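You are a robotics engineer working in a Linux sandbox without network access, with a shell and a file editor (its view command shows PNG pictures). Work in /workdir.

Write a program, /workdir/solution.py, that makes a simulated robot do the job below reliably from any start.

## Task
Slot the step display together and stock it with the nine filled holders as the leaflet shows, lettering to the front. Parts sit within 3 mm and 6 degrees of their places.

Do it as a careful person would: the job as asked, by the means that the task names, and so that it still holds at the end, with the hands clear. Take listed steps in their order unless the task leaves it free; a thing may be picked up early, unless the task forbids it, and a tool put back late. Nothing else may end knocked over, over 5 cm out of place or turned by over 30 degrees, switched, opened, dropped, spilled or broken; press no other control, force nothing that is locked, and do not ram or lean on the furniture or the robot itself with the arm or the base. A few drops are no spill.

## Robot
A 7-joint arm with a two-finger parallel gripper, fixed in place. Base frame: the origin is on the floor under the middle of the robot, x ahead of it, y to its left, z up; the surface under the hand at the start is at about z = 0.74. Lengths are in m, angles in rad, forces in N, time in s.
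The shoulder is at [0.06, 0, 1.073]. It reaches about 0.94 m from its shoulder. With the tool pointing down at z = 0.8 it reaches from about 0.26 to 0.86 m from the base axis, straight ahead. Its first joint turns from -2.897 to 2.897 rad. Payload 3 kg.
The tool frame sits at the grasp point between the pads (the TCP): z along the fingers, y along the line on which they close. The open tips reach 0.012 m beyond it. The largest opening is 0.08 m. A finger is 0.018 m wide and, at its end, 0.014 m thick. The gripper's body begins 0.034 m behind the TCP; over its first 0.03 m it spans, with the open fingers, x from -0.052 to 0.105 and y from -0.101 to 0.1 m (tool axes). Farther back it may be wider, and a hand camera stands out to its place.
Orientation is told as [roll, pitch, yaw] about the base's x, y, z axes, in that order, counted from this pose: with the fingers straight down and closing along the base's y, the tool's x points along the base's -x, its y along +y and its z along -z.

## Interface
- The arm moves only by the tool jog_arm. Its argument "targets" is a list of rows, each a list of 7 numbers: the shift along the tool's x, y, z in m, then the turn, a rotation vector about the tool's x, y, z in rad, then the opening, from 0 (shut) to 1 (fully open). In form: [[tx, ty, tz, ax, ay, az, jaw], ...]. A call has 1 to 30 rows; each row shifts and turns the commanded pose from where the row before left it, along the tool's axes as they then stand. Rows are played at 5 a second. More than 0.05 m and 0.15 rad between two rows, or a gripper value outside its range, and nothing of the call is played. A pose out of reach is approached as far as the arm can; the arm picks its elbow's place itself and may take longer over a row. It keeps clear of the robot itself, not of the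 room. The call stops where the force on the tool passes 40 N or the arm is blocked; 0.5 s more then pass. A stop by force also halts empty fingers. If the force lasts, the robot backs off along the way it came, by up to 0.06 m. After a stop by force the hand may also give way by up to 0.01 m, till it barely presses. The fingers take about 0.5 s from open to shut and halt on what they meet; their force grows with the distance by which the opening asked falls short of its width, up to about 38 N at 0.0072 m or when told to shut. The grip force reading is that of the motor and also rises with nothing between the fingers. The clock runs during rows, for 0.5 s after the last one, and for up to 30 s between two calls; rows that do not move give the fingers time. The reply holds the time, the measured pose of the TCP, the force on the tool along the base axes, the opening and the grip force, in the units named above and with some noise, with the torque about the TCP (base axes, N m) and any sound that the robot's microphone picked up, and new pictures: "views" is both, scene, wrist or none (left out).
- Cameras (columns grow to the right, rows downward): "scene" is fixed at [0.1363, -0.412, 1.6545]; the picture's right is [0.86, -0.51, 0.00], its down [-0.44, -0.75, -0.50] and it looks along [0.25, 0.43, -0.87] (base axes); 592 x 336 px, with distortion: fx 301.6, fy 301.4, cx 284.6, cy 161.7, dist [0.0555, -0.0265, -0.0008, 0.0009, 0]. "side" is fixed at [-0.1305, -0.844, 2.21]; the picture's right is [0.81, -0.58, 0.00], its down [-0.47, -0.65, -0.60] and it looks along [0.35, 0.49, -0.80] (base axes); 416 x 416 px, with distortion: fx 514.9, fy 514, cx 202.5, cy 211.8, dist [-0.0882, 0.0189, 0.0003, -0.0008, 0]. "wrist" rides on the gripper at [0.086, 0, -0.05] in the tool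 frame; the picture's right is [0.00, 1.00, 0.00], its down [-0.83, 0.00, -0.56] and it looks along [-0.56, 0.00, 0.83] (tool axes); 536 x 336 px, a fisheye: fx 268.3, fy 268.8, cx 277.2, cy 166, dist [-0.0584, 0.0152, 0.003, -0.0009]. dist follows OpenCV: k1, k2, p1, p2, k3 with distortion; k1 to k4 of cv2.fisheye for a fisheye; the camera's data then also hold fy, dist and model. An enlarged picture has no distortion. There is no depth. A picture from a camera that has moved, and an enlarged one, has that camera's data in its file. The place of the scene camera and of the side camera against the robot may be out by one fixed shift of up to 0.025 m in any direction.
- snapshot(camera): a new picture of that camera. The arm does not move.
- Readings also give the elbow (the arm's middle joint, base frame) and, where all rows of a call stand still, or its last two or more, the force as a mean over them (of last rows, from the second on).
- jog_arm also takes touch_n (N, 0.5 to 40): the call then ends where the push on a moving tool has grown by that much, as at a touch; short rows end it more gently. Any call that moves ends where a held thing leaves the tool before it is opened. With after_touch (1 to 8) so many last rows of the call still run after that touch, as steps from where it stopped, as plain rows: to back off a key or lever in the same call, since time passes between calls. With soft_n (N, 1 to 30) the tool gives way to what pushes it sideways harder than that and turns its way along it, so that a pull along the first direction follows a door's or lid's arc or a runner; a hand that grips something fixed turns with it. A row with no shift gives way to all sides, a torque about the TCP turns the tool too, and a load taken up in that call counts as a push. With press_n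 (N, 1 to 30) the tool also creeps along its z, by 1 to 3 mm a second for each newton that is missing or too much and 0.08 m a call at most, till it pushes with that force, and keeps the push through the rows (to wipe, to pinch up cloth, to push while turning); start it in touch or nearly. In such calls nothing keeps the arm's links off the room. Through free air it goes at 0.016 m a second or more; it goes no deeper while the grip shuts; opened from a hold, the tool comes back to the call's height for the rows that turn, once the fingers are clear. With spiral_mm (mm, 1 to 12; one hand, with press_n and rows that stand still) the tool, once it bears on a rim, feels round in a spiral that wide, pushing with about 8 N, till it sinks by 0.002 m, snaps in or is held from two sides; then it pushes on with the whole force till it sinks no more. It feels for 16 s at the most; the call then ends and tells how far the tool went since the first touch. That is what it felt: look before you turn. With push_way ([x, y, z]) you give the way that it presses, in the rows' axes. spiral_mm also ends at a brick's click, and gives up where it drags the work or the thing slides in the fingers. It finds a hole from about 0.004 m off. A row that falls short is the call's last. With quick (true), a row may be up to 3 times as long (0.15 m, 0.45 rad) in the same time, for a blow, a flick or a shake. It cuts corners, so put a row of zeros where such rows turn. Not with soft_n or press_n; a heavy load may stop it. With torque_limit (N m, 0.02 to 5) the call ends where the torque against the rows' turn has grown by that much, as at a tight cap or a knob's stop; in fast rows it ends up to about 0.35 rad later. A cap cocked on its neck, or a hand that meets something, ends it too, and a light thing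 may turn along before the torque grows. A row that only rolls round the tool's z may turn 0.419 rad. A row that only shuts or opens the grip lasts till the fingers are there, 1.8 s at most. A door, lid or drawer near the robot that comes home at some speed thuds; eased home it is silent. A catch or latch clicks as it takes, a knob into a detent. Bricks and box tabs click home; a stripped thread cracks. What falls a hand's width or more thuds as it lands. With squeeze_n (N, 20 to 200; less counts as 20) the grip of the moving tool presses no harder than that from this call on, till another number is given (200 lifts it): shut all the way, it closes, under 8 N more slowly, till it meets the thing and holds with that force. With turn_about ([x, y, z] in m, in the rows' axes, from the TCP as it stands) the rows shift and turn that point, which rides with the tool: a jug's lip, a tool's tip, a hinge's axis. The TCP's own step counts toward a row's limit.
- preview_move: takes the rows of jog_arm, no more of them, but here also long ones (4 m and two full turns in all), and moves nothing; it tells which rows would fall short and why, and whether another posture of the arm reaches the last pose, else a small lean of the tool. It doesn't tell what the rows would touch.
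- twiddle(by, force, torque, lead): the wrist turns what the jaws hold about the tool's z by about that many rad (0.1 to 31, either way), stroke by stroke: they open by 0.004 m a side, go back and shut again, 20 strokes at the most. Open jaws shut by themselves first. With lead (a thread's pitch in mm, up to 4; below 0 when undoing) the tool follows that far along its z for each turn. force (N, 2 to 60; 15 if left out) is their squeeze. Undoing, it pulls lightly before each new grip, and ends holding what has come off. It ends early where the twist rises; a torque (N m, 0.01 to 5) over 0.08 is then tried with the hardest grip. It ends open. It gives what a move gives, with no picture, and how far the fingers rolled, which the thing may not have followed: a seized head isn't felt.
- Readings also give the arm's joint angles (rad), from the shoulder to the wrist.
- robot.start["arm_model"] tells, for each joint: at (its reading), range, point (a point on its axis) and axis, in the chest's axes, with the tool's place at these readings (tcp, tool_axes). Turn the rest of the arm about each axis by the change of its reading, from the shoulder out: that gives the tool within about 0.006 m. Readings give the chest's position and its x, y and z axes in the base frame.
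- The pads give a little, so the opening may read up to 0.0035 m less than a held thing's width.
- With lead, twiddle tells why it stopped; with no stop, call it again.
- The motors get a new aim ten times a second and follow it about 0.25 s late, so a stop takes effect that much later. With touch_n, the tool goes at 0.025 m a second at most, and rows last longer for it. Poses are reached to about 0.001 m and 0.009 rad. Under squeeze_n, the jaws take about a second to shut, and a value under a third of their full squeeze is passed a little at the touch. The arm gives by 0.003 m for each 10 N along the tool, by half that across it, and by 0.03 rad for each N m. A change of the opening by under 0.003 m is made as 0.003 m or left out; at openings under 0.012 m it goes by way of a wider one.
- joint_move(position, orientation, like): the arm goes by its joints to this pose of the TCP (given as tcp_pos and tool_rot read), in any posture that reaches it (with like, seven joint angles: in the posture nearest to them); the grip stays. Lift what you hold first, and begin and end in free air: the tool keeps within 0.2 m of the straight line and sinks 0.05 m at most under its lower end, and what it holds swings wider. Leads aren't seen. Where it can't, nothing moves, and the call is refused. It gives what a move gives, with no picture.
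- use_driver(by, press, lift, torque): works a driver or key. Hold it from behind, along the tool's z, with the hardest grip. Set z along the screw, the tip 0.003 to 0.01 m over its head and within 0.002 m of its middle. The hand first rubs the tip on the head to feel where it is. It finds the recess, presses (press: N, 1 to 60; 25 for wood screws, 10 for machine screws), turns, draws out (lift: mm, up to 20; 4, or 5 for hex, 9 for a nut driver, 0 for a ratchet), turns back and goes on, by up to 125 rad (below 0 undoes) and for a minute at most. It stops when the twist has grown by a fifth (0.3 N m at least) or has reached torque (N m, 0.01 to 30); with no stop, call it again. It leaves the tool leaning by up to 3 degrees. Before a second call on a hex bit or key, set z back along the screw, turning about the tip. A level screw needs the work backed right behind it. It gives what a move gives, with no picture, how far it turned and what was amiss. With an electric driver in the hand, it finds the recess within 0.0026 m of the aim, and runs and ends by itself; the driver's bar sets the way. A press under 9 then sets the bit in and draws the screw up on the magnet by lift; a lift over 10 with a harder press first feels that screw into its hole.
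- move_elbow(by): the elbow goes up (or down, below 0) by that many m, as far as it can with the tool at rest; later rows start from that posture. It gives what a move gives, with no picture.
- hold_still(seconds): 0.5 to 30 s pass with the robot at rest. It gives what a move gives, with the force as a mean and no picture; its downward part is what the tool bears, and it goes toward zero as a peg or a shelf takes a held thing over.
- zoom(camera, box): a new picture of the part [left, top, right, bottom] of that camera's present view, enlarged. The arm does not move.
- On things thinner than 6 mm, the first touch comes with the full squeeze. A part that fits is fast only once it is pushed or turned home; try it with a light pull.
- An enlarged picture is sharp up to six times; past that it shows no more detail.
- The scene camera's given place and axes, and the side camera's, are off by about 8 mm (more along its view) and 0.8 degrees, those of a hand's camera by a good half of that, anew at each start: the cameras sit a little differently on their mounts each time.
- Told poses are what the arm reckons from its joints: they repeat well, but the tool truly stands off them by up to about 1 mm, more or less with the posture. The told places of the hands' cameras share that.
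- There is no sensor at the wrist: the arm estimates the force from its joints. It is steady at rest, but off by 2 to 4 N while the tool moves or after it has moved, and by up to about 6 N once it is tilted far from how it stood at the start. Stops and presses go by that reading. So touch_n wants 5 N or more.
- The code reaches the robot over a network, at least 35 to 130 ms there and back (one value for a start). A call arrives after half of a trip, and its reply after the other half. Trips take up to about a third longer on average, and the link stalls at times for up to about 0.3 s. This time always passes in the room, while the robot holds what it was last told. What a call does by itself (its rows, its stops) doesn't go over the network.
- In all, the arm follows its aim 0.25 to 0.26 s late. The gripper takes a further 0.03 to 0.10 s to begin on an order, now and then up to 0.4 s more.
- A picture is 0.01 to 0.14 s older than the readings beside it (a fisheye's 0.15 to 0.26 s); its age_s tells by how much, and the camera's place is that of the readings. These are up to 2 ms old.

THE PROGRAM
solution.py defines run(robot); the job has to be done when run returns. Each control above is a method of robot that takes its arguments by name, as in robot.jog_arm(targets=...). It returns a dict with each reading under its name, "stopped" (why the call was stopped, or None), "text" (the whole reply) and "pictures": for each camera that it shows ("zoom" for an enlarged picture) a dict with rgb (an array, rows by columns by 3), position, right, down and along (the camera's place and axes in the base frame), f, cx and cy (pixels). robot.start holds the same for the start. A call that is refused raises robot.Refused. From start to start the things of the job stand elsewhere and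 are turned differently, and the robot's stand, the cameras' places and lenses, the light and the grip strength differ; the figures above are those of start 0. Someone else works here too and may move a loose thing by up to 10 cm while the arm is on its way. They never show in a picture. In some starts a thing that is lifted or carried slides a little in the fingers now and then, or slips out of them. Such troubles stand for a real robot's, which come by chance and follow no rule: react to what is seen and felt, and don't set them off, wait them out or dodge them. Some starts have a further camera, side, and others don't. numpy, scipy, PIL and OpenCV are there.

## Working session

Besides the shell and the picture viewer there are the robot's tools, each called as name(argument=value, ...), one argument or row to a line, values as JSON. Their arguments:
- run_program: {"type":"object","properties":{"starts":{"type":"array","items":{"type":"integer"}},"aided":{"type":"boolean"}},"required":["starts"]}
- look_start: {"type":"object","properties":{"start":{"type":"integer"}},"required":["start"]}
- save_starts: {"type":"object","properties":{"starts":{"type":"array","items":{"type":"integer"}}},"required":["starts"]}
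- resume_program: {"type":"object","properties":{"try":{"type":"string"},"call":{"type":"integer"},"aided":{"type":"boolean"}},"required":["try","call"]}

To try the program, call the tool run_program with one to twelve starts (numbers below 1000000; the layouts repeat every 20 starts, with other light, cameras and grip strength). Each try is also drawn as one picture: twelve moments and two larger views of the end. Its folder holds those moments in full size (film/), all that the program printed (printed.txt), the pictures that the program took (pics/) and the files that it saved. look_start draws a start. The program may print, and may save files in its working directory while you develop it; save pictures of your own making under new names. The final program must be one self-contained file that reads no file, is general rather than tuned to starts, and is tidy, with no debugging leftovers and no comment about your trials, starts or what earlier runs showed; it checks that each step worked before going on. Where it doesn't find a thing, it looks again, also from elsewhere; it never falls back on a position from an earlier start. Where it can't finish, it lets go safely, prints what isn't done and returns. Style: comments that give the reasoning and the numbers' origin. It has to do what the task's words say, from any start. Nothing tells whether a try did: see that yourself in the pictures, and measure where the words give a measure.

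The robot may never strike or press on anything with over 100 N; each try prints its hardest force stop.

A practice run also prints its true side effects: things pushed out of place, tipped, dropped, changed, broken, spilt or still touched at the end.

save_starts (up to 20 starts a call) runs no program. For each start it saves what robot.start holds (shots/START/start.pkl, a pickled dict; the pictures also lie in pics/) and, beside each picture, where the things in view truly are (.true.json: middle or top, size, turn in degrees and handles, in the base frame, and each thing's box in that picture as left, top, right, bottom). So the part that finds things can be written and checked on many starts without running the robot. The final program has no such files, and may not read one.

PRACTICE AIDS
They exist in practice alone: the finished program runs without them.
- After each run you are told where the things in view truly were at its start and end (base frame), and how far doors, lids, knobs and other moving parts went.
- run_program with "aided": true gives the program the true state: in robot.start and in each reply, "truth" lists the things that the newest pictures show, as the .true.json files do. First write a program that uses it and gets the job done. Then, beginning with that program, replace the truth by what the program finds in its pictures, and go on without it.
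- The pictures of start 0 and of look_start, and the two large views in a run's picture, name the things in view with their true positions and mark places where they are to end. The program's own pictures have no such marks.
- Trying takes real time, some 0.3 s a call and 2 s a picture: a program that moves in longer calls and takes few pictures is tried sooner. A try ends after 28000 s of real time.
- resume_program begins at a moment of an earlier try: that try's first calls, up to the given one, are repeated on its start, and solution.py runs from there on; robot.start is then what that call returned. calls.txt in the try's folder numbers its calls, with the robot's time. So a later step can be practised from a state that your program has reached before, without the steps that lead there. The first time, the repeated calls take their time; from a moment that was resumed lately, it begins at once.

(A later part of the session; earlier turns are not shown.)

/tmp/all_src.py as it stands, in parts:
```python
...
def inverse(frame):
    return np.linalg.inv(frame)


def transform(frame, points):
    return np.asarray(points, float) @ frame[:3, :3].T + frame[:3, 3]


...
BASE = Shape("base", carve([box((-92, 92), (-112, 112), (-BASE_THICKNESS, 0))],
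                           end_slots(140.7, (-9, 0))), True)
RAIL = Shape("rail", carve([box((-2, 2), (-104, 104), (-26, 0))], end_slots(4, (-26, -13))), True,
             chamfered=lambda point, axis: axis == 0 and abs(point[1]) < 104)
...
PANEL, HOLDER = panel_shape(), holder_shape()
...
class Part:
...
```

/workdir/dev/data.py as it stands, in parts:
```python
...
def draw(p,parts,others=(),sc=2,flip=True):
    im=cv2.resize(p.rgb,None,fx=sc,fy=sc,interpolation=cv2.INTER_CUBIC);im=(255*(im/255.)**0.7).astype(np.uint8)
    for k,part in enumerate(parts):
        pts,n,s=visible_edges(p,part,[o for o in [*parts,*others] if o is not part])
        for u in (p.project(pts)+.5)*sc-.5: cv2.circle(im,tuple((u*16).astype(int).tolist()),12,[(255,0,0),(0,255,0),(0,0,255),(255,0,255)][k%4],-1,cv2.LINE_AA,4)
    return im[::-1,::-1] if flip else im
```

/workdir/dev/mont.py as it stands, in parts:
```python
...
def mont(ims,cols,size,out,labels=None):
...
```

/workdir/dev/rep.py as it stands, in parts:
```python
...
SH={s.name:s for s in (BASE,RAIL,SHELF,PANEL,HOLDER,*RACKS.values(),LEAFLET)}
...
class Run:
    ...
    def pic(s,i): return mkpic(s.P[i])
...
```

```bash
cd /workdir && cat src/a_basics.py src/e_arm.py
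```

```text
"""Slot the step display together and stock it, as its leaflet shows."""
import contextlib
import copy
import functools
import itertools

import cv2
import numpy as np
from scipy.ndimage import gaussian_filter1d, maximum_filter
from scipy.optimize import least_squares
from scipy.sparse import csr_matrix
from scipy.sparse.csgraph import dijkstra
from scipy.spatial.transform import Rotation

# ------------------------------------------------------------------ poses
# Lengths are in mm and angles in rad; a pose is a 4 x 4 matrix.


def pose(shift=(0, 0, 0), turn=(0, 0, 0)):
    result = np.eye(4)
    result[:3, :3] = Rotation.from_rotvec(turn).as_matrix()
    result[:3, 3] = shift
    return result


def inverse(frame):
    return np.linalg.inv(frame)


def transform(frame, points):
    return np.asarray(points, float) @ frame[:3, :3].T + frame[:3, 3]


def difference(first, second):
    """Shift and turn that lead from first to second, in the axes of first."""
    step = inverse(first) @ second
    return np.r_[step[:3, 3], Rotation.from_matrix(step[:3, :3]).as_rotvec()]


def nudged(frame, step):
    return frame @ pose(step[:3], step[3:])


def raised(frame, height):
    return pose((0, 0, height)) @ frame


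def at_height(frame, z):
    return raised(frame, z - frame[2, 3])


def heading(frame):
    return np.arctan2(-frame[0, 1], frame[1, 1])


def norm(vector):
    return np.linalg.norm(vector, axis=-1)


FINGERS_DOWN = np.diag([-1.0, 1.0, -1.0, 1.0])


def tool_pose(position, yaw, pitch=0.0, roll=0.0):
    """At yaw 0 the camera is on the -x side; a positive pitch lifts it."""
    turn = Rotation.from_euler("xyz", [roll, pitch, yaw]).as_rotvec()
    return pose(position, turn) @ FINGERS_DOWN


# --------------------------------------------------------------------- arm

SHOULDER = np.array([60.0, 0.0, 1073.0])
FULL_OPENING = 80.0
EASY_STRETCH = 690.0
# The hand camera's nominal mount, from the robot's data.
MOUNT = np.array([[0, -0.8271, -0.5621, 86.0],
                  [1, 0, 0, 0],
                  [0, -0.5621, 0.8271, -50.0],
                  [0, 0, 0, 1]])


class Setback(Exception):
    """A step didn't work; it can be tried again after a fresh look."""


def bearing(position):
    return np.arctan2(position[1] - SHOULDER[1], position[0] - SHOULDER[0])


def wrist_angles(tool):
    """Roll, pitch and yaw, the yaw unwound the way the last joint must take it.

    That joint allows yaws of -2.08 to 3.65 from the arm's bearing, so the
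    cut lies in the middle of the sector it can't pass.
    """
    roll, pitch, yaw = Rotation.from_matrix((tool @ FINGERS_DOWN)[:3, :3]).as_euler("xyz")
    cut = bearing(tool[:3, 3]) - 2.36
    return np.array([roll, pitch, cut + (yaw - cut) % (2 * np.pi)])


def stretch(tool):
    """Shoulder-to-wrist distance. The wrist is 207 behind the TCP and 88 aside."""
    axis = tool[..., :3, 2]
    line = tool[..., :3, 3] - 207 * axis - SHOULDER
    return np.hypot((line * axis).sum(axis=-1), norm(np.cross(line, axis)) - 88)


def strain(tool):
    """0 for a comfortable pose, 1 at a limit of the arm.

    Upper arm and forearm span 213 to 719, and a straight elbow steers badly.
    """
    yaw = wrist_angles(tool)[2] - bearing(tool[:3, 3] - 207 * tool[:3, 2])
    return max(0.0, (stretch(tool) - EASY_STRETCH) / 26, (235 - stretch(tool)) / 18, (abs(yaw - 0.785) - 2.75) / 0.2)


def drawn_in(tool, limit):
    """The pose moved level towards the shoulder until the stretch is within the limit."""
    inward = -pose(turn=(0, 0, bearing(tool[:3, 3])))[:3, 0]
    for _ in range(3):
        tool = pose(inward * max(stretch(tool) - limit, 0)) @ tool
    return tool


def backed_off(tool, height):
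    """The pose raised by a height, within the plane of the pads."""
    across = tool[:3, 1]
    return pose(height * ((0, 0, 1) - across[2] * across) / max(1 - across[2] ** 2, 0.4)) @ tool


def between(first, last, step):
    """Tool poses from after the first to the last, within a row's limits."""
    start, end = (np.r_[tool[:3, 3], wrist_angles(tool)] for tool in (first, last))
    change = end - start
    count = int(np.ceil(max(norm(change[:3]) / step, norm(change[3:]) / 0.12, 1) - 1e-6))
    return [tool_pose(position, yaw, pitch, roll)
            for *position, roll, pitch, yaw in np.linspace(start, end, count + 1)[1:]]


class Arm:
    """Absolute moves on top of jog_arm, and pictures from the hand camera."""

    def __init__(self, robot):
        self.robot = robot
        self.camera_error, self.cast = np.eye(4), np.zeros(2)
        self.shift_bias, self.turn_bias = np.zeros(3), np.zeros(3)
        self.reply = robot.hold_still(seconds=0.5)
        self.settled = True
        self.wide = self.glance()
        self.opening = self.gap

    @property
    def gap(self):
        return 1000 * self.reply["finger_gap"]

    @property
    def tool(self):
        """The measured TCP pose, made to agree with the hand camera's readings."""
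        roll, pitch, yaw = self.reply["tool_rot"]
        position = 1000 * np.array(self.reply["tcp_pos"]) + self.shift_bias
        return pose(position, self.turn_bias) @ tool_pose((0, 0, 0), yaw, pitch, roll)

    @property
    def wound_up(self):
        """Under an upright upper arm, joints 1 and 3 can wind up against each other; so can 5 and 7."""
        joints = np.array(self.reply["joint angles"])
        slack = abs(joints[:, None] - self.robot.start["arm_model"]["range"]).min(axis=1)
        return abs(joints[2]) > 1.4 or slack[[0, 4, 6]].min() < 0.02

    def way(self, goals, step):
        way = [self.tool]
        for goal in goals:
            way += between(way[-1], goal, step)
        return way

    def rows(self, way):
        scale = np.array([1e-3] * 3 + [1] * 3)
        return [[*(difference(a, b) * scale).tolist(), min(self.opening / FULL_OPENING, 1.0)]
                for a, b in zip(way, way[1:])]

    def reaches(self, *goals):
        """Whether the arm could go through the goals from where it is."""
        way = self.way(goals, 200.0)
        stride = len(way) // 20 + 1
        kept = [tool for index, tool in enumerate(way)
                if index % stride == 0 or any(np.allclose(tool, goal) for goal in goals)]
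        text = self.robot.preview_move(targets=self.rows(kept))["text"]
        note("   preview", text[:200].replace("\n", " "))  #D
        return "every row is in reach" in text

    def go(self, *goals, step=40.0, rest=0, **options):
        """Move through the goals, step mm a row. Tells whether it ended at an expected touch."""
        way = self.way(goals, step)
        rows = self.rows(way + [way[-1]] * rest)
        self.settled = False
        for first in range(0, len(rows), 30):
            self.reply = self.robot.jog_arm(targets=rows[first:first + 30], **options)
            stop = self.reply["stopped"]
            if stop and "as much as was asked" in stop:
                return True
            if stop or "out of reach" in self.reply["text"]:
                raise Setback(stop.split(";")[0] if stop else "a pose is out of reach")
        return False

    def unwind(self, tool):
        """Go by the joints to a pose, in the posture with the elbow up and the other joints straight."""
        self.reply = self.robot.joint_move(position=(tool[:3, 3] / 1000).tolist(), orientation=wrist_angles(tool).tolist(),
                                           like=[float(bearing(tool[:3, 3])), -0.4, 0, 2.5, 0, 1.05, 0])
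        self.settled = False

    def rise(self, height, **options):
        return self.go(raised(self.tool, height), **options)

    def align(self, place, tolerance, carried=np.eye(4)):
        """Bring a frame that the tool carries to a place, within a tolerance on each axis.

        The arm leaves out shifts under 1 mm and turns under 0.009 rad, but
        makes them as part of a larger move; so each correction comes down
        from above, and where the tool has to turn, with a twist and from
        the front, where a shelf has room for that.
        """
        for attempt in range(30):
            miss = difference(self.tool @ carried, place)
            wide = abs(miss) > np.array(tolerance) * (1 + 0.05 * attempt)
            note("   align", miss * U)  #D
            if not wide.any():
                return
            # Half of a small miss is the chance of the last landing.
            shift, turn = (part * (0.5 if norm(part) < least else 1.0)
                           for part, least in ((miss[:3], 1.5), (miss[3:], 0.012)))
            turning = wide[3:].any()
            goal = self.tool @ carried @ pose(shift, turn * turning)
            detour = raised(goal @ pose((-4 * turning, 0, 0), (0, 0, 0.025 * turning)), 3)
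            self.go(detour @ inverse(carried), goal @ inverse(carried), step=10, rest=1)
        raise Setback("the arm doesn't come to rest on its aim")

    def set_opening(self, opening):
        self.opening = opening
        return self.go(rest=2)

    def picture(self, shot):
        picture = Picture(shot, self.camera_error, gap=self.gap)
        picture.tool, picture.cast = picture.told @ inverse(MOUNT), self.cast
        measured = self.tool
        self.shift_bias += picture.tool[:3, 3] - measured[:3, 3]
        self.turn_bias += Rotation.from_matrix(picture.tool[:3, :3] @ measured[:3, :3].T).as_rotvec()
        return picture

    def settle(self):
        """Pictures are older than the readings, so they are taken at rest."""
        for _ in range(0 if self.settled else 4):
            before, self.reply = self.tool, self.robot.hold_still(seconds=0.5)
            change = difference(before, self.tool)
            if norm(change[:3]) < 0.7 and norm(change[3:]) < 0.004:
                break
            note("   unsettled", change * U)  #D
        self.settled = True

    def glance(self):
        self.settle()
        return self.picture(self.robot.snapshot(camera="wrist")["pictures"]["wrist"])

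    def look(self, points, margin=8):
        """An enlarged picture that frames the points."""
        self.settle()
        size = np.array(self.wide.rgb.shape[1::-1])
        pixels = self.wide.project(points, self.tool @ MOUNT @ self.camera_error)
        low = np.clip(pixels.min(axis=0) - margin, 0, size - 40)
        high = np.clip(pixels.max(axis=0) + margin, low + 40, size)
        box = [int(value) for value in (*low, *high)]
        return self.picture(self.robot.zoom(camera="wrist", box=box)["pictures"]["zoom"])


def viewpoint(target, distance, yaw, pitch):
    """The tool pose that sees the target in the part of the view clear of the fingers.

    That is 0.42 rad from the tool's z. Where the arm is too short, the view
    is taken flatter, which brings the wrist in.
    """
    sight = np.array([-np.sin(0.42), 0, np.cos(0.42)])
    for change in sorted(np.arange(-1.0, 1.01, 0.05), key=abs):
        tool = tool_pose(target, yaw, pitch + change) @ pose(-MOUNT[:3, 3] - distance * sight)
        if strain(tool) < 0.35:
            return tool
    return None
```

```bash
cd /workdir && cat src/f_bench.py; cat dev/exp3.py dev/plan.py dev/log.py
```

```text
# ------------------------------------------------------------------- bench

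HALF_TURN = pose(turn=(0, 0, np.pi))
KIT = {SHELF: 3, RAIL: 3, HOLDER: 9, PANEL: 2}     # the easiest to spot first
# From close by, a true fit has a support of 0.65 or more, and a chance one
# 0.5 at the most. From far off, thin edges blur and a true fit may have less.
SEEN, GLIMPSED = 0.56, 0.44
RESTING = (5, 5, 0.5, 0.004, 0.004, 0.1)     # spread of a part that stands level
TOUCH_N = 7.0           # the force reading wanders by up to 4 N


def ring(middle, radius):
    angles = np.arange(12) * np.pi / 6
    return middle + radius * np.c_[np.cos(angles), np.sin(angles), 0 * angles]


@functools.lru_cache
def hand_outline(opening):
    return outline([*hand_boxes(opening), *BEHIND_LENS])


def hand_fits(tool, opening, parts, margin):
    """Whether the hand keeps clear of the parts."""
    boxes = np.array([*hand_boxes(opening), *BEHIND_LENS])
    edges = transform(tool, hand_outline(opening))
    return not any(inside(transform(inverse(part.pose), edges), part.shape.boxes, margin).any()
                   or inside(transform(inverse(tool) @ part.pose, part.shape.outline), boxes, margin).any()
                   for part in parts if norm(part.middle - tool[:3, 3]) < 350)


def cheapest_way(costs, heights, first, last):
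    """The cells of the cheapest way across a grid of stages, rows and columns.

    A step costs its length, the climb (in cells) included, times the cell's cost.
    """
    index, graph = np.arange(costs.size).reshape(costs.shape), 0
    for move in itertools.product((0, 1), (-1, 0, 1), (-1, 0, 1)):
        here = index[tuple(slice(max(-by, 0), size - max(by, 0)) for by, size in zip(move, index.shape))].ravel()
        there = here + np.dot(move, index.strides) // index.itemsize
        length = norm(move) + abs(heights.flat[there] - heights.flat[here])
        graph = graph + csr_matrix((length * costs.flat[there], (here, there)), (costs.size, costs.size))
    before = dijkstra(graph, indices=index[first], return_predecessors=True)[1]
    way = [index[last]]
    while before[way[-1]] >= 0:
        way.append(before[way[-1]])
    return np.unravel_index(way[::-1], costs.shape)


class Bench:
    """What is on the mat, and how to look at it and move over it."""

    def __init__(self, robot):
        self.robot, self.arm = robot, Arm(robot)
        self.mat, self.base, self.parts = None, None, []
        self.lost = []                          # parts to be looked for, as last seen
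        self.held, self.grip = None, None       # a part, and its pose in the tool frame

    @property
    def floor(self):
        return self.base.pose[2, 3] - BASE_THICKNESS if self.base else MAT_Z

    @property
    def seated(self):
        return [part for part in self.parts if part.seat]

    @property
    def loose(self):
        return [part for part in self.parts if part.shape in KIT and not part.seat]

    def without(self, *parts):
        return [other for other in self.parts if other not in parts]

    def lose(self, part):
        self.parts, part.seat = self.without(part), None
        self.lost.append(part)

    def on_mat(self, points, margin):
        return (abs(transform(inverse(self.mat), points)[..., :2]) < np.divide(MAT_SIZE, 2) - margin).all(axis=-1)

    def mat_grid(self, spacing, border):
        axes = [np.arange(-side / 2 - border, side / 2 + border, spacing) for side in MAT_SIZE]
        cells = np.stack(np.meshgrid(*axes, [0], indexing="ij"), axis=-1)[:, :, 0]
        return transform(at_height(self.mat, 0), cells)

    def draw_back(self):
        """Rise as far as the joints allow, and take the arm's everyday posture high over the table."""
        arm, clear = self.arm, backed_off(self.arm.tool, 30)
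        angle, limit = bearing(clear[:3, 3]), max(stretch(arm.tool), EASY_STRETCH)
        home = tool_pose(SHOULDER + (400 * np.cos(angle), 400 * np.sin(angle), 30), angle)
        note("!! draw back", arm.reply["joint angles"]) if arm.wound_up else 0  #D
        for goal in [*(at_height(clear, max(clear[2, 3], self.floor + height)) for height in (0, 150, 300)), home]:
            with contextlib.suppress(Setback):
                arm.go(drawn_in(goal, limit), step=25)
        arm.unwind(home)

    def travel(self, goal):
        """Up, across and down with 20 to spare, pausing at the corners so that they aren't cut."""
        if self.arm.wound_up:
            self.draw_back()
        relief = Relief(self.parts + self.lost, self.floor, 20)
        hand = np.vstack([hand_outline(0), hand_outline(FULL_OPENING)])

        def clear_height(tool):
            return tool[2, 3] + 20 - relief.gaps(transform(tool, hand)).min()

        start, goal = self.arm.tool, at_height(goal, max(goal[2, 3], clear_height(goal)))
        limit = max(stretch(start), stretch(goal), EASY_STRETCH)
        height = max(clear_height(drawn_in(tool, limit)) for tool in [start, *between(start, goal, 20)])
        up, over = (at_height(tool, max(height, tool[2, 3])) for tool in (start, goal))
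        limit = max(stretch(up), stretch(over), EASY_STRETCH)
        self.arm.go(up, up, *(drawn_in(tool, limit) for tool in between(up, over, 36)), over, goal)

    def carry(self, goal):
        """Bring the loaded tool over a goal by the way on which the load would fall least far.

        The load keeps 4 further above things than it can slide down, which is 20 at most.
        """
        start, shape, others = self.arm.tool, self.held.shape, self.without(self.held)
        middle = transform(self.grip, shape.middle)
        load = transform(self.grip, shape.outline) - middle
        hand, slide = hand_outline(self.arm.gap) - middle, np.clip(12 - middle[2] - load[:, 2].min(), 4, 20)
        grid = self.mat_grid(10, 100)
        exact, widened = Relief(others, self.floor), Relief(others, self.floor, 10)
        stages = [pose(-tool[:3, 3]) @ tool for tool in [start, *between(start, goal, np.inf)]]
        heights, costs = np.zeros((2, len(stages), *grid.shape[:2]))
        limit = max(stretch(start), stretch(goal), EASY_STRETCH)
        for stage, height, cost in zip(stages, heights, costs):
            height[:] = np.maximum(*(spare - widened.gaps(grid[:, :, None] + transform(stage, points)).min(axis=2)
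                                     for points, spare in ((load, slide + 4), (hand, 10))))
            fall = height + exact.gaps(grid[:, :, None] + transform(stage, load) * (1, 1, 0)).max(axis=2)
            tools = np.tile(stage @ pose(-middle), (*height.shape, 1, 1))
            tools[..., :3, 3] += grid + height[..., None] * (0, 0, 1)
            cost[:] = (fall + transform(stage, load)[:, 2].min() + 100 * ~self.on_mat(grid, 30)
                       + 100 * np.maximum(stretch(tools) - limit, 0))
        first, last = (np.unravel_index(norm((grid - transform(tool, middle))[..., :2]).argmin(), grid.shape[:2])
                       for tool in (start, goal))
        cells = cheapest_way(costs, heights / 10, (0, *first), (len(stages) - 1, *last))
        way = [pose(grid[row, column]) @ stages[stage] @ pose(-middle) for stage, row, column in zip(*cells)]
        levels = heights[cells] + [tool[2, 3] for tool in way]
        levels[[0, -1]] = np.maximum(levels[[0, -1]], (start[2, 3], goal[2, 3]))
        # The way climbs before it goes on, and has no dips.
        levels = np.minimum(np.maximum.accumulate(levels), np.maximum.accumulate(levels[::-1])[::-1])
        way = map(at_height, [start, *way[1:-1], goal], maximum_filter(levels, 3))
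        note("  carry", len(levels), levels.max() - self.floor)  #D
        self.arm.go(*way, at_height(goal, levels[-1]), step=20)

    def lower(self, goal):
        """Down among the parts, slowly enough to stop at a touch."""
        if self.arm.go(goal, step=5, touch_n=TOUCH_N):
            raise Setback("something is in the way")

    def view(self, target, radius, distance, yaw, pitch):
        tool = viewpoint(target, distance, yaw, pitch)
        if tool is not None:
            self.travel(tool)
        return self.arm.look(ring(target, radius))

    def find_mat(self):
        """Roughly from the first pictures or from a sweep, then from right above it."""
        rough = best(find_mat([Picture(shot, np.eye(4))]) for shot in self.robot.start["pictures"].values())
        sweep = [SHOULDER * (1, 1, 0) + (480 * np.cos(angle), 480 * np.sin(angle), MAT_Z) for angle in (0, -1, 0.4, 1.4)]
        for target in [rough.middle] * int(rough.support > 0.4) + sweep:
            for _ in range(2):
                self.travel(viewpoint(target, 470, bearing(target), 0.35))
                found = find_mat([self.arm.glance()])
                if found.support > 0.7 and norm(found.middle - target) < 100:
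                    self.mat = found.pose
                    return
                if found.support < 0.4:
                    break
                target = found.middle
        raise Setback("the mat with the parts isn't in sight")

    def overview(self, retry):
        """Steep and slanting pictures of the whole mat; on a retry, from other places."""
        rows, distance = ((240, 0, -240), 430) if retry < 2 else ((300, 100, -100, -300), 350)
        yaw = heading(self.mat) + (0, 0.3, -0.3)[retry % 3]
        return [self.view(transform(self.mat, (0, y, 10)), 210, distance, yaw, pitch)
                for index, y in enumerate(rows) for pitch in (0.0, 0.5)[::(-1) ** index]]

    def find_base(self, pictures):
        """Find the bare base and calibrate the hand camera on it."""
        fits = []
        for picture in pictures:
            matches = Plan([picture], self.mat, np.add(MAT_SIZE, 30), 4.0).matches(BASE, standing(BASE, MAT_Z))
            fits += [locate(match, [picture], [], (8, 8, 14, 0, 0, 0.03), (20, 20, 20, 0.01, 0.01, 0.05))
                     for match in itertools.islice(distinct(matches, 20), 3) if match.support > 0.28]
        if not fits:
            raise Setback("the base isn't in sight")
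        found = best(fits).pose
        yaw = heading(found) + np.pi * (found[:3, 0] @ self.mat[:3, 0] < 0)
        base = Part(BASE, pose(found[:3, 3], (0, 0, yaw)))
        middle = base.pose[:3, 3]
        # Opposite yaws reveal the camera's shift, differing distances its tilt.
        views = [self.view(middle, 135, distance, bearing(middle) + yaw, pitch)
                 for yaw, pitch, distance in ((-1.57, 0, 360), (-1.57, 0.55, 300), (0, 0, 240),
                                              (1.57, 0.55, 300), (1.57, 0, 360), (3.1, 0.4, 330))]
        if not calibrate(base, pictures + views, self.arm.camera_error):
            raise Setback("the base isn't seen clearly")
        self.arm.cast += np.median(tints(base, [box((-80, 80), (-80, 80), (0.1, 0.1))], pictures, []), axis=0) - BROWN
        self.base, mat = base, find_mat(pictures)
        self.mat = at_height(mat.pose if mat.support > 0.8 else self.mat, self.floor)
        self.parts = [base, Part(LEAFLET, self.mat)]

    def fit_display(self, members, pictures, span, spread, pivot=None):
        """The base's pose as these members of the display show it."""
        whole = joined([(part.shape, part.seat.pose[:3, 3] if part.seat else np.zeros(3)) for part in members])
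        return locate(Part(whole, self.base.pose), pictures, self.without(*members), span, spread, pivot)

    def follow_display(self, pictures):
        """The base lies loose on the mat: see whether it has been moved, and where to."""
        members = [self.base] + [part for part in self.seated if part.shape in (PANEL, SHELF)]
        before = copy.copy(self.base)
        for reach in (8, 110, 20, 8):
            found = self.fit_display(members, pictures, (reach, reach, 0, 0, 0, reach / 200), RESTING)
            self.base.pose = pose((*found.pose[:2, 3], before.pose[2, 3]), (0, 0, heading(found.pose)))
            note("  display", reach, found.support, difference(before.pose, found.pose) * U)  #D
            if reach == 8 and found.support > GLIMPSED:
                break
        # A small change may as well be the arm's own error in this posture.
        if found.support < GLIMPSED or norm(self.base.corners - before.corners).max() < 2:
            self.base.pose = before.pose
        for part in self.seated:
            part.pose = self.base.pose @ part.seat.pose
        return found.support > GLIMPSED

    def identify(self, ways, pictures):
        """Choose among fits of one part, put its front to the front and name its colour."""
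        if ways[0].shape is HOLDER:
            for way in ways:
                way.colour, agreement = read_holder(way, pictures, self.parts)
                # White card in the shade looks much like blue. Nothing stands on its header.
                way.support += (0.03 if way.colour == "blue" else 0.2) * (agreement - 0.5) - 0.2 * (way.tilt > 2.4)
            return best(ways)
        # The few edges of a shelf's underside fit its top as well.
        part = max(ways, key=lambda way: way.support + 0.07 * way.pose[2, 2] * (way.shape is SHELF))
        if part.shape.symmetric and part.pose[:3, 1] @ self.base.pose[:3, 1] < 0:
            part.pose = part.pose @ HALF_TURN
        green = part.shape is RAIL and tints(part, RAIL_FACES, pictures, self.parts)[:, 0].sum() < 0
        part.colour = "green" if green else "plain"
        return part

    def survey(self, pictures):
        """Find the parts that haven't been seen yet: first those that are plain to see, then the rest."""
        plan = Plan(pictures, self.mat, np.add(MAT_SIZE, 180), 2.0)
        doubtful, known = [], self.loose
        for shape in filter(self.missing, KIT):
            matches = plan.matches(shape, standing(shape, self.floor + RACK_HEIGHT * (shape is SHELF)))
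            for match in itertools.islice(distinct(filter(self.vacant, matches), 8), self.missing(shape) + 12):
                ways = [match.pose, match.pose @ HALF_TURN][:1 + (shape is HOLDER)]
                part = self.identify([locate(Part(shape, way), pictures, self.parts, (3, 3, 0, 0, 0, 0.04), RESTING)
                                      for way in ways], pictures)
                note("  found", shape.name, part.colour, match.support, part.support, difference(self.base.pose, part.pose))  #D
                (self.parts if part.support > SEEN else doubtful).append(part)
                if not self.missing(shape):
                    break
        for part in sorted(doubtful, key=lambda part: -part.support):
            if part.support > GLIMPSED and self.missing(part.shape) and self.vacant(part):
                self.parts.append(part)
        self.parts += [Part(RACKS[part.shape], at_height(part.pose, self.floor))
                       for part in self.loose if part.shape in RACKS and part not in known]

    def missing(self, shape):
        return KIT[shape] - sum(part.shape is shape for part in self.parts + self.lost)

    def vacant(self, match):
        return not any(overlapping(match, part) for part in self.parts)

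    def search(self, part, hints, spot, turn):
        """Look from four sides for a part that lies any way up near a spot, and again where it seems to be."""
        for radius in (150, 80):
            spot = np.r_[spot[:2], np.clip(spot[2], self.floor, self.floor + 60)]
            pictures = [self.view(spot, radius + 50, radius + 180, bearing(spot) + turn + yaw, pitch)
                        for yaw, pitch in ((-1.4, -0.05), (0, 0.42), (0, -0.1), (1.5, -0.05))]
            fits = find_fallen(part, [part.pose, *hints], pictures, self.parts, self.mat, spot, radius)
            part = self.identify(fits, pictures)
            note(" SEARCH", part.shape.name, part.colour, part.support, transform(inverse(self.base.pose), part.middle), part.pose[2, :3], part.middle)  #D
            if part.support < GLIMPSED:
                break
            spot = part.middle
        return part

    def face_lettering_forward(self, board):
        """Turn the name board's frame so that its front is the lettered face."""
        spots = np.stack(np.meshgrid([-2.0], np.arange(-80, 80, 0.5), np.arange(-20, -5, 1.0)), axis=-1)[:, 0]
        faces = []
        for way in (board.pose, board.pose @ HALF_TURN):
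            if way[2, 0] > 0.3:     # it faces down, so the other face decides
                faces.append(Part(RAIL, way, 0.1))
                continue
            picture = self.view(board.middle, 80, 160, heading(way), -0.15)
            red = np.log(picture.colours(picture.project(transform(way, spots)))[..., 0] + 10)
            # Letters make the face alternate from light to dark along its length.
            contrast = (gaussian_filter1d(red, 1, axis=0) - gaussian_filter1d(red, 12, axis=0)).std()
            faces.append(Part(RAIL, way, contrast))
            note(" lettering", contrast)  #D
            if contrast > 0.13:     # about 0.18 with letters, 0.05 without
                break
        board.pose = best(faces).pose


# forced drops: the fingers open at a random point of a carry
_PLAN = dict(panel=1, rail=2, shelf=0, holder=0); _STOP = 5; _FLAT = 0.6
_carry = Bench.carry; _RNG = []; _DONE = {}
def _drop_carry(self, goal):
    import sys
    if not _RNG: _RNG.append(np.random.default_rng(int(self.robot.start['pictures']['wrist']['rgb'].sum()) + _SEED))
    rng = _RNG[0]; kind = self.held.shape.name.split()[-1]
    left = KIT[self.held.shape] - sum(p.shape is self.held.shape for p in self.seated)
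    todo = _PLAN[kind] - len(_DONE.setdefault(kind, set()))
    if sys._getframe(1).f_code.co_name != 'insert' or len(self.seated) in _DONE[kind] or rng.random() >= todo / left:
        return _carry(self, goal)
    _DONE[kind].add(len(self.seated)); arm = self.arm
    def go(*way, **k):
        del arm.go
        n = max(int(rng.random() ** 1.4 * len(way)), 1); way = list(way[:n + 2])
        if kind == 'rail' and rng.random() < _FLAT: way += [way[-1] @ pose(turn=(rng.choice([-.3, .3]), 0, 0))] * 4
        way = arm.way(way, 20); rows = arm.rows(way)
        for r in rows[-2:]: r[-1] = (arm.gap + 7) / 80
        for i in range(len(rows) % 30 - 30, len(rows), 30):
            if i + 30 > 0: arm.reply = self.robot.jog_arm(targets=rows[max(i, 0):i + 30])
        arm.settled = False; note('== DROP', kind, n, transform(inverse(self.base.pose) @ arm.tool @ self.grip, self.held.shape.middle))
        arm.set_opening(0)
        raise Setback('forced')
    arm.go = go
    _carry(self, goal)
Bench.carry = _drop_carry
_search = Bench.search
def _search2(self, last, hints, spot, turn):
    if _N[0] > _CALLS: raise _Enough()
    shape = last.shape; part = _search(self, last, hints, spot, turn)
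    if _TRUTH:
        names = {SHELF: ('shelf',), PANEL: ('panel',), RAIL: ('rail', 'board'), HOLDER: ('holder',)}[shape]
        ts = [t for t in _TRUTH[-1][1] if any(n in t['name'] for n in names) and not any(p.shape is shape and norm(p.middle - 1000 * np.array(t['centre'])) < 6 for p in self.parts)]
        note(' TRUE', [(t['name'][:14], 1000 * np.array(t['centre']) - part.middle, t['tilt']) for t in ts])
    return part
Bench.search = _search2
_fs = Job.free_seats
class _Enough(Exception): pass
_adv = Job.advance
def _advance(self, seats):
    if len(self.seated) >= _STOP or _N[0] > _CALLS or self.retry > 4: raise _Enough()
    return _adv(self, seats)
Job.advance = _advance
def _run(robot):
    global print
    import builtins; print = lambda *a: None; job = Job(robot)
    try: job.work()
    except _Enough: pass
    finally: print = builtins.print
    print('seated', len(job.seated)); note('END seated', len(job.seated))
_SEED = 3; _PLAN = dict(panel=0, rail=3, shelf=0, holder=0); _STOP = 5; _CALLS = 850; _FLAT = 0.5


# ---- dev logging
import pickle as _pk, time as _tm, traceback as _tb
U = np.array([1, 1, 1, 1e3, 1e3, 1e3]); _LOG = []; _PICS = []; _FITS = []; _N = [0]
def _f(x):
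    if isinstance(x, (float, np.floating)): return '%.2f' % x
    if isinstance(x, (list, tuple, np.ndarray)): return '[' + ' '.join(_f(v) for v in x) + ']'
    return str(x)
def note(*a):
    with open('log.txt', 'a') as f: f.write('c%d p%d f%d ' % (_N[0], len(_PICS) - 1, len(_FITS) - 1) + ' '.join(map(_f, a)) + '\n')
_pic = Arm.picture
def _picture(self, shot):
    p = _pic(self, shot); p.index = len(_PICS); d = dict(p.__dict__)
    d['parts'] = [(o.shape.name, o.pose.copy(), o.colour, o.seat.name if o.seat else None) for o in _JOB[0].parts] if _JOB else []; d['mat'] = _JOB[0].mat if _JOB else None
    d['joints'] = self.reply.get('joint angles'); d['rgb'] = cv2.imencode('.png', p.rgb)[1].tobytes(); _PICS.append(d); return p
Arm.picture = _picture
_loc = locate
def locate(part, pictures, others, span, spread, pivot=None):
    r = _loc(part, pictures, others, span, spread, pivot)
    _FITS.append(dict(shape=part.shape.name, custom=None if part.shape in (BASE, RAIL, SHELF, PANEL, HOLDER) else dict(part.shape.__dict__), start=part.pose.copy(), pics=[p.index for p in pictures], others=[(o.shape.name, o.pose.copy()) for o in others if o is not part],
                      span=span, spread=spread, pivot=pivot, pose=r.pose.copy(), support=r.support))
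    return r
class _Robot:
    def __init__(s, r): s.r = r; s.start = r.start; s.Refused = r.Refused
    def __getattr__(s, n):
        def call(**k):
            _N[0] += 1; t = _tm.time(); o = getattr(s.r, n)(**k); _T[n] = _T.get(n, 0) + _tm.time() - t
            extra = {e: str(o[e])[:110] for e in set(o) - set(s.start) if not any(w in e for w in ('mean force', 'taken', 'joints allow', 'times; it', 'stopped in', 'stops so far', 'every row', 'would fall'))}
            if extra: note('!!', extra)
            if o.get('sound') or (o.get('stopped') and 'as much as was asked' not in str(o['stopped'])): note('!!', n, str(o.get('stopped'))[:130])
            if o.get('truth'): _TRUTH.append((len(_PICS), o['truth']))
            return o
        return call
_JOB = []; _ji = Job.__init__
def _init(self, robot): _ji(self, robot); _JOB.append(self)
Job.__init__ = _init
_TRUTH = []; _T = {}; _KEYS = set()
_run = run
def run(robot):
    t = _tm.time()
    try: _run(_Robot(robot))
    except Exception: note(_tb.format_exc()); print(_tb.format_exc()[-600:])
    note('real time', _tm.time() - t, _T)
    _pk.dump((_PICS, _FITS, _TRUTH), open('log.pkl', 'wb'))
```

```bash
cd /workdir && cat dev/lg dev/rep.py dev/mock.py; dev/lg 030 64 66 83 | grep -v align | cut -c1-190 | head -50
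```

```text
#!/bin/bash
# lg RUN START first last
grep -v "align\|preview\|found\|still\|fallen" /workdir/runs/$1_start$2/log.txt | awk -v a=$3 -v b=$4 '{p=substr($2,2)+0; if(p>=a&&p<=b) print}' | sed 's/ f[0-9]* */ /' | cut -c1-${5:-125}
from data import *
SH={s.name:s for s in (BASE,RAIL,SHELF,PANEL,HOLDER,*RACKS.values(),LEAFLET)}
def shp(f):
    if not f.get('custom'): return SH[f['shape']]
    s=Shape.__new__(Shape); s.__dict__.update(f['custom']); return s
class Run:
    def __init__(s,d):
        d=glob.glob(f'/workdir/runs/{d}')[0]; s.P,s.F,s.T=pickle.load(open(d+'/log.pkl','rb'))[:3]
    def pic(s,i): return mkpic(s.P[i])
    def fit(s,i):
        f=s.F[i]; return Part(shp(f),f['start']),[s.pic(k) for k in f['pics']],[Part(SH[n],p) for n,p in f['others']],f['span'],f['spread'],f['pivot']
    def show(s,*fs,sc=2,k=0):
        parts=[Part(shp(s.F[i]),s.F[i]['pose']) for i in fs]; _,pics,others,*_=s.fit(fs[0])
        others=[o for o in others if not any(o.shape is p.shape and norm(o.middle-p.middle)<10 for p in parts)]
        return draw(pics[k],parts,others,sc=sc)
    def raw(s,i): return (255*(s.pic(i).rgb[::-1,::-1]/255.)**.7).astype(np.uint8)
from rep import *
import time
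class MArm:
    opening=gap=20; settled=True
    def __init__(s): s.tool=tool_pose((400,0,1000),0); s.log=[]
    def reaches(s,*g): return True
    def go(s,*g,**k): s.log.append(g); s.tool=g[-1] if g else s.tool
def mock(R,i):
    j=Job.__new__(Job); j.arm=MArm(); j.steps=leaflet_steps(); j.lost=[]; j.held=None; j.parts=[]
    seats={s.name:s for st in j.steps for s in st}
    for n,p,c,s in R.P[i]['parts']:
        q=Part(SH[n],p); q.colour=c; q.seat=seats.get(s); j.parts.append(q)
    j.base=j.parts[0]; j.mat=R.P[i]['mat']; j.retry=0
    if not any(p.shape is LEAFLET for p in j.parts): j.parts.insert(1,Part(LEAFLET,j.mat))
    def pick(p,g,w,s=0): j.held,j.grip,j.width=p,inverse(g),w; j.arm.tool=p.pose@g; j.arm.gap=w
    j.pick=pick; j.arm.rise=j.arm.align=lambda *a,**k:None; j.arm.settle=j.arm.glance=lambda:None; j.arm.set_opening=lambda o:None; j.arm.reply={'force':0,'time_s':0}
    j.measure_grip=lambda p:True; j.load_picture=lambda *a:None; j.insert=j.travel=lambda seat:None
    return j
c268 p67 display 8 0.72 [0.22 -0.07 0.22 0.99 -2.38 -0.35]
c268 p67 placed side panel 0.73 0.73 [0.27 0.28 -0.42 0.86 0.08 0.64] 0.19
c268 p67 placed side panel 0.79 0.79 [-0.05 -0.31 -0.32 1.33 2.86 -0.35] 0.36
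c271 p68 lettering 0.19
c272 p68 == RESCUE to front rail 4 0.15 0.20
c277 p69 pick 0.73 [0.45 -0.19 0.05 2.21 4.96 -1.86]
c279 p69 down [-0.65 0.11 0.31 8.97 4.24 2.42] [0.40 -0.40 1.90]
c280 p69 shut 3.20 25.10 [-1.70 -2.40 4.90]
c281 p69 carry 11 110.35
c284 p70 grip 0.74 [-0.01 0.18 0.06 1.48 -0.11 -5.34] 2.90 
c284 p70 display 8 0.71 [0.43 0.15 0.87 -0.41 -11.08 -0.92]
c287 p71 grip 0.74 [2.01 0.23 4.63 -0.06 -0.40 -0.82] 2.90 MOVED
c287 p71 seat 0.55 [0.40 -1.46 -0.28 2.37 -0.91 -1.05]
c295 p71 sink [0 0] [0.50 -0.14 11.10 0.28 -2.07 2.31] [-0.60 -1.60 0.20]
c299 p72 grip 0.81 [0.02 -0.03 -0.08 -0.54 0.68 1.86] 2.90 
c299 p72 seat 0.62 [0.54 -0.26 0.26 -1.14 -1.22 -0.33]
c302 p72 sink [0 0] [0.67 -0.92 10.85 0.87 1.22 -0.70] [0.50 -0.60 0.90]
c306 p73 grip 0.80 [0.01 0.00 -0.04 -0.08 0.83 0.25] 2.90 
c306 p73 seat 0.67 [0.43 -0.28 0.22 -0.71 -1.67 -1.01]
c312 p73 sink [0 0.30] [0.39 -0.11 10.86 0.58 1.72 1.27] [-0.50 -0.60 1.20]
c316 p74 grip 0.81 [0.01 0.03 -0.05 -0.17 0.78 0.42] 2.90 
c316 p74 seat 0.69 [0.30 -0.01 0.26 -0.80 -1.37 -0.71]
c319 p74 sink [0 -0.30] [0.49 0.23 10.87 1.24 2.31 1.74] [0.40 -3.00 1.40]
c322 p74 unsettled [0.19 0.15 -0.98 0.00 -0.00 0.00]
c324 p75 grip 0.80 [0.01 -0.01 -0.05 0.25 0.90 -0.78] 2.90 
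c324 p75 seat 0.66 [0.58 -0.33 0.41 -0.45 -1.31 0.03]
c329 p75 sink [0 0] [0.69 -0.27 10.80 1.65 1.65 0.98] [-0.20 0.00 1.10]
c333 p76 grip 0.81 [0.01 0.01 -0.04 0.22 0.91 -0.74] 2.90 
c333 p76 seat 0.70 [0.62 -0.48 0.35 -0.65 -0.99 0.47]
c335 p76 sink [0 0.55] [0.63 -0.06 10.77 0.49 1.59 -0.32] [1.00 0.00 1.60]
c339 p77 grip 0.81 [0.01 -0.02 -0.05 0.04 0.85 -0.03] 2.90 
c339 p77 seat 0.67 [0.78 -0.30 0.45 -0.72 -0.91 0.91]
c342 p77 sink [0 -0.55] [0.59 -1.14 10.74 2.68 0.78 0.05] [0.60 0.00 2.10]
c346 p78 grip 0.82 [0.01 0.02 -0.06 0.03 0.80 -0.17] 2.90 
c346 p78 seat 0.69 [0.64 -0.47 0.27 -0.63 -0.62 0.63]
c349 p78 sink [0 0.20] [0.03 0.42 10.82 -1.59 -5.16 0.12] [1.40 -0.60 0.80]
c353 p79 grip 0.79 [0.01 -0.01 -0.05 -0.08 1.01 0.32] 2.90 
c353 p79 seat 0.73 [0.71 -0.37 0.48 -0.56 -0.83 0.68]
c355 p79 sink [0 -0.20] [0.57 -0.20 10.83 4.22 1.66 -1.06] [1.50 -1.90 1.00]
c358 p79 unsettled [-0.34 0.49 0.65 -0.00 0.00 -0.00]
c360 p80 grip 0.82 [0.01 0.01 -0.03 0.20 0.73 -0.68] 2.90 
c360 p80 seat 0.67 [0.36 -0.27 0.32 -0.94 -0.84 0.27]
c363 p80 sink [0 0.80] [0.27 1.29 9.55 -0.56 -3.82 0.51] [0.70 -1.60 0.20]
c367 p81 grip 0.81 [-0.01 -0.01 -0.31 -0.66 98.23 3.18] 2.90 MOVED
c367 p81 seat 0.66 [0.71 -0.24 0.10 -0.69 0.08 -0.14]
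c370 p81 sink [0 -0.80] [0.82 -0.63 10.50 -1.31 -1.04 -2.24] [0.50 -2.40 2.60]
c373 p81 unsettled [-0.50 0.64 0.06 -0.00 0.00 -0.00]
c375 p82 grip 0.82 [0.00 0.02 -0.05 0.21 1.51 -1.54] 2.90 
c375 p82 seat 0.69 [0.59 0.39 0.28 -0.02 -1.77 -0.23]
c377 p82 sink [0 1.10] [0.69 1.45 10.60 -0.98 0.26 -0.66] [-0.40 -2.10 0.70]
```

```bash
cd /workdir && grep -n "RAIL" src/b_shapes.py | head; grep -n "NOTCH\|PANEL_Y" src/b_shapes.py | head -5; dev/lg 030 69 43 50; dev/lg 030 69 77 84; dev/lg 030 72 93 100; grep " p7[0-2] " runs/030_start64/log.txt | grep -v align | cut -c1-100
```

```text
156:RAIL_FACES = [box((-1.5, 1.5), (-90, 90), (0.1, 0.1))] + [box((x, x), (-90, 90), (-26, 0)) for x in (-2.1, 2.1)]
160:RAIL = Shape("rail", carve([box((-2, 2), (-104, 104), (-26, 0))], end_slots(4, (-26, -13))), True,
170:         RAIL: Shape("rail rack", [box(around(x, 6), around(y, 16), (0, RACK_HEIGHT))
8:PANEL_Y = 93.0          # slots, rail notches and shelf slots, from the middle
11:NOTCH_X = -19.0         # a rail's notch, from the middle of its step
118:    return [box(around(0, length), around(y, 6.7), z) for y in (-PANEL_Y, PANEL_Y)]
125:    notches = [box(around(x + NOTCH_X, 4.7), ply, (z - 13, z)) for x, z in steps]
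c178 p44 display 8 0.78 [-0.08 0.19 0.34 -1.35 1.25 0.44]
c178 p44 placed side panel 0.74 0.74 [-0.17 0.37 0.16 0.67 2.50 0.76] 0.18
c178 p44 placed side panel 0.80 0.80 [-0.19 0.14 0.55 -1.01 1.22 3.08] 0.25
c181 p45 lettering 0.23
c182 p45 == RESCUE to front rail 4 0.00 0.00
c187 p46 pick 0.89 [0.15 2.11 0.11 0.62 0.00 -0.34]
c190 p46 down [-0.31 0.71 0.38 3.38 0.24 4.62] [-2.20 -1.50 0.30]
c191 p46 shut 3.50 21.10 [-1.60 -1.10 -0.30]
c192 p46 carry 4 92.66
c195 p47 grip 0.82 [0.00 -0.74 0.03 -0.03 -0.55 -4.56] 3.50 
c195 p47 display 8 0.74 [0.63 -0.36 0.20 0.74 0.26 1.78]
c198 p48 grip 0.83 [0.00 0.09 -0.14 0.01 -0.40 -1.24] 3.50 
c198 p48 seat 0.80 [0.51 -0.27 -0.01 -0.32 -0.00 1.09]
c200 p48 sink [0 0] [0.34 -0.11 12.40 0.40 1.66 -1.27] [-2.40 -1.70 0.20]
c204 p49 grip 0.81 [-0.00 0.00 -0.14 0.01 -0.54 -0.20] 3.50 
c204 p49 seat 0.81 [0.51 -0.37 -0.06 -0.34 0.55 0.77]
c208 p49 sink [0 0] [0.37 -0.50 12.59 1.08 1.37 -0.55] [-2.00 -1.60 0.50]
c212 p50 grip 0.81 [0.00 0.02 -0.12 0.01 -0.38 -0.12] 3.50 
c212 p50 seat 0.79 [0.28 0.04 0.13 0.24 -1.55 1.10]
c217 p50 sink [0 0.30] [0.53 0.26 12.71 1.24 1.33 -1.01] [-1.50 -1.20 1.10]
c366 p78 display 8 0.80 [-0.20 0.29 0.31 -1.05 2.16 0.78]
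c366 p78 placed side panel 0.74 0.74 [-0.39 0.46 -0.09 -0.62 4.15 1.20] 0.37
c366 p78 placed side panel 0.81 0.81 [-0.05 0.19 0.25 -1.01 2.31 0.18] 0.20
c369 p79 lettering 0.19
c370 p79 == RESCUE to front rail 4 0.35 0.15
c375 p80 pick 0.84 [0.13 -1.99 -0.08 0.40 0.03 -1.92]
c377 p80 down [-0.04 -0.17 0.43 -2.40 0.22 -1.10] [-1.10 -0.80 0.30]
c378 p80 shut 3.50 21.00 [-1.40 -1.20 1.10]
c379 p80 carry 13 102.63
c382 p81 grip 0.83 [-0.03 0.01 -0.12 0.38 -0.27 1.62] 3.20 
c382 p81 display 8 0.72 [0.11 0.74 0.63 -3.78 2.70 -0.34]
c385 p82 grip 0.73 [-0.06 0.05 -0.24 0.17 -1.90 0.69] 3.20 
c385 p82 seat 0.82 [0.64 0.95 0.47 -1.44 -0.60 1.06]
c389 p82 sink [0 0] [-0.06 -0.83 12.37 0.37 1.56 -0.24] [-0.20 -1.60 -0.30]
c393 p83 grip 0.77 [-0.05 0.00 -0.14 -0.03 -1.80 -0.14] 3.20 
c393 p83 seat 0.66 [0.42 0.67 0.43 -1.88 -0.51 0.99]
c395 p83 sink [0 0] [-0.71 -0.05 12.48 -2.32 1.54 -1.26] [-1.30 -1.70 0.70]
c399 p84 grip 0.78 [-0.00 0.02 -0.06 0.09 0.03 0.35] 3.20 
c399 p84 seat 0.73 [0.41 0.06 0.36 -1.49 -0.73 0.71]
c402 p84 sink [0 0.30] [0.35 0.56 24.01 -2.70 1.71 -0.06] [-1.50 -1.20 -0.30]
c379 p94 display 8 0.75 [-0.01 0.00 0.42 2.85 1.27 1.28]
c379 p94 placed rail 0.95 0.95 [0.45 0.00 0.02 0.20 -1.19 0.59] 0.28
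c383 p95 lettering 0.01
c384 p95 == RESCUE to front rail 26 0.00 0.00
c390 p96 pick 0.83 [0.33 1.00 -0.29 0.94 -1.86 -0.14]
c393 p96 down [-0.71 0.03 -0.19 -0.25 0.36 -2.52] [-1.40 0.30 0.40]
c394 p96 shut 3.40 28.70 [-1.60 3.90 19.40]
c397 p97 grip 0.70 [2.90 -0.29 4.23 -0.09 35.67 0.71] 3.40 MOVED
c397 p97 carry 12 95.96
c400 p98 grip 0.81 [-0.00 -0.13 0.03 0.00 -0.47 0.92] 3.40 
c400 p98 display 8 0.79 [0.39 0.73 0.32 0.04 0.19 1.39]
c403 p99 grip 0.76 [-0.08 0.08 -0.21 0.06 -0.72 0.50] 3.40 
c403 p99 seat 0.82 [0.33 0.52 0.36 -0.61 -0.22 2.04]
c406 p99 sink [0 0] [0.24 0.47 12.82 3.51 1.01 -4.15] [-1.20 -0.60 1.20]
c410 p100 grip 0.73 [-0.15 0.03 -0.39 0.04 -0.63 0.65] 3.40 
c410 p100 seat 0.83 [0.24 0.45 0.35 -0.43 -1.40 0.44]
c412 p100 sink [0 0] [0.18 0.38 24.10 1.08 0.57 1.82] [0.60 0.30 0.80]
c284 p70 f311   grip 0.74 [-0.01 0.18 0.06 1.48 -0.11 -5.34] 2.90 
c284 p70 f312   display 8 0.71 [0.43 0.15 0.87 -0.41 -11.08 -0.92]
c287 p71 f322   grip 0.74 [2.01 0.23 4.63 -0.06 -0.40 -0.82] 2.90 MOVED
c287 p71 f323   seat 0.55 [0.40 -1.46 -0.28 2.37 -0.91 -1.05]
c295 p71 f323  sink [0 0] [0.50 -0.14 11.10 0.28 -2.07 2.31] [-0.60 -1.60 0.20]
c299 p72 f325   grip 0.81 [0.02 -0.03 -0.08 -0.54 0.68 1.86] 2.90 
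c299 p72 f326   seat 0.62 [0.54 -0.26 0.26 -1.14 -1.22 -0.33]
c302 p72 f326  sink [0 0] [0.67 -0.92 10.85 0.87 1.22 -0.70] [0.50 -0.60 0.90]
```

```bash
cd /workdir && grep " p4[5-9] " runs/030_start69/log.txt | grep -v "align\|preview" | cut -c1-100 | head -12; grep " p99 " runs/030_start72/log.txt | grep -v "align\|preview" | cut -c1-100
cat > dev/t4.py <<'E'
from rep import *
ims=[]
for run,p in (('030_start64',72),('030_start69',49),('030_start69',83),('030_start72',100)):
    R=Run(run); pic=R.pic(p)
    parts=[Part(SH[n],q) for n,q,c,s in R.P[p+1]['parts']]
    # held rail pose after measure in picture p = parts of the next picture
    ims.append(draw(pic,[q for q in parts if q.shape in (RAIL,PANEL,BASE)],[],sc=2))
    base=parts[0]
    for n,t in R.T:
        if n in (p,):
            for o in t:
                if 'board' in o['name'] or 'base' in o['name']: print(run,o['name'],o['centre'],o.get('turn'),o.get('yaw'),o.get('tilt'))
    for q,(n,_,c,s) in zip(parts,R.P[p+1]['parts']):
        if c=='green': print('  believed',q.middle,transform(inverse(base.pose),q.middle), 'base',base.middle)
mont(ims,2,900,'dev/o.png')
E
dev/py dev/t4.py
```

```text
c181 p45 f172  lettering 0.23
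c182 p45 f172 == RESCUE to front rail 4 0.00 0.00
c187 p46 f173  pick 0.89 [0.15 2.11 0.11 0.62 0.00 -0.34]
c190 p46 f173  down [-0.31 0.71 0.38 3.38 0.24 4.62] [-2.20 -1.50 0.30]
c191 p46 f173  shut 3.50 21.10 [-1.60 -1.10 -0.30]
c192 p46 f173   carry 4 92.66
c195 p47 f175   grip 0.82 [0.00 -0.74 0.03 -0.03 -0.55 -4.56] 3.50 
c195 p47 f176   display 8 0.74 [0.63 -0.36 0.20 0.74 0.26 1.78]
c198 p48 f178   grip 0.83 [0.00 0.09 -0.14 0.01 -0.40 -1.24] 3.50 
c198 p48 f179   seat 0.80 [0.51 -0.27 -0.01 -0.32 -0.00 1.09]
c200 p48 f179  sink [0 0] [0.34 -0.11 12.40 0.40 1.66 -1.27] [-2.40 -1.70 0.20]
c204 p49 f181   grip 0.81 [-0.00 0.00 -0.14 0.01 -0.54 -0.20] 3.50 
c403 p99 f367   grip 0.76 [-0.08 0.08 -0.21 0.06 -0.72 0.50] 3.40 
c403 p99 f368   seat 0.82 [0.33 0.52 0.36 -0.61 -0.22 2.04]
c406 p99 f368  sink [0 0] [0.24 0.47 12.82 3.51 1.01 -4.15] [-1.20 -0.60 1.20]
python3.13: can't open file '/workdir/dev/dev/t4.py': [Errno 2] No such file or directory
```

View /workdir/dev/o.png

```text
The path /workdir/dev/o.png does not exist. Please provide a valid path.
```

```bash
cd /workdir && sed -i "s#'dev/o.png'#'/workdir/dev/o.png'#" dev/t4.py && dev/py t4.py
```

```text
030_start64 name board [0.381, 0.494, 0.805] None -44.0 4
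030_start64 name board [0.382, 0.494, 0.805] None -45.0 4
030_start64 name board [0.382, 0.494, 0.805] None -45.0 3
030_start64 name board [0.381, 0.495, 0.804] None -45.0 3
030_start64 name board [0.382, 0.494, 0.805] None -45.0 3
030_start64 name board [0.381, 0.494, 0.806] None -45.0 3
030_start64 name board [0.381, 0.494, 0.805] None -45.0 3
030_start64 name board [0.381, 0.495, 0.788] None -45.0 2
030_start64 name board [0.381, 0.494, 0.808] None -45.0 1
030_start64 name board [0.38, 0.495, 0.812] None -45.0 1
030_start64 name board [0.38, 0.495, 0.812] None -45.0 1
030_start64 name board [0.38, 0.495, 0.812] None -45.0 1
  believed [379.32 497.15 809.68] [-74.54  -0.97  52.6 ] base [431.21 550.68 751.09]
030_start69 name board [0.344, 0.531, 0.804] None -45.0 0
030_start69 name board [0.345, 0.531, 0.788] None -45.0 0
030_start69 name board [0.344, 0.53, 0.807] None -45.0 0
030_start69 name board [0.345, 0.531, 0.812] None -45.0 0
030_start69 name board [0.345, 0.531, 0.812] None -45.0 0
030_start69 name board [0.345, 0.531, 0.812] None -45.0 0
  believed [343.83 530.55 810.3 ] [-74.07  -0.5   53.33] base [395.9  583.22 750.96]
030_start69 name board [0.341, 0.534, 0.804] None -45.0 0
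030_start69 name board [0.341, 0.535, 0.804] None -45.0 0
030_start69 name board [0.341, 0.535, 0.804] None -45.0 0
030_start69 name board [0.341, 0.534, 0.788] None -45.0 0
030_start69 name board [0.341, 0.534, 0.808] None -45.0 0
030_start69 name board [0.341, 0.534, 0.811] None -45.0 0
030_start69 name board [0.341, 0.534, 0.811] None -45.0 0
030_start69 name board [0.341, 0.534, 0.811] None -45.0 0
  believed [342.56 531.16 809.78] [-74.54   0.82  52.81] base [395.9  583.22 750.96]
030_start72 name board [0.415, 0.389, 0.802] None -45.0 2
030_start72 name board [0.416, 0.389, 0.802] None -45.0 2
030_start72 name board [0.415, 0.389, 0.788] None -45.0 0
030_start72 name board [0.416, 0.389, 0.807] None -45.0 0
030_start72 name board [0.416, 0.389, 0.812] None -45.0 0
030_start72 name board [0.416, 0.389, 0.811] None -45.0 0
030_start72 name board [0.416, 0.389, 0.811] None -45.0 0
  believed [412.55 391.32 810.91] [-74.89   0.28  53.95] base [465.69 444.08 750.96]
```

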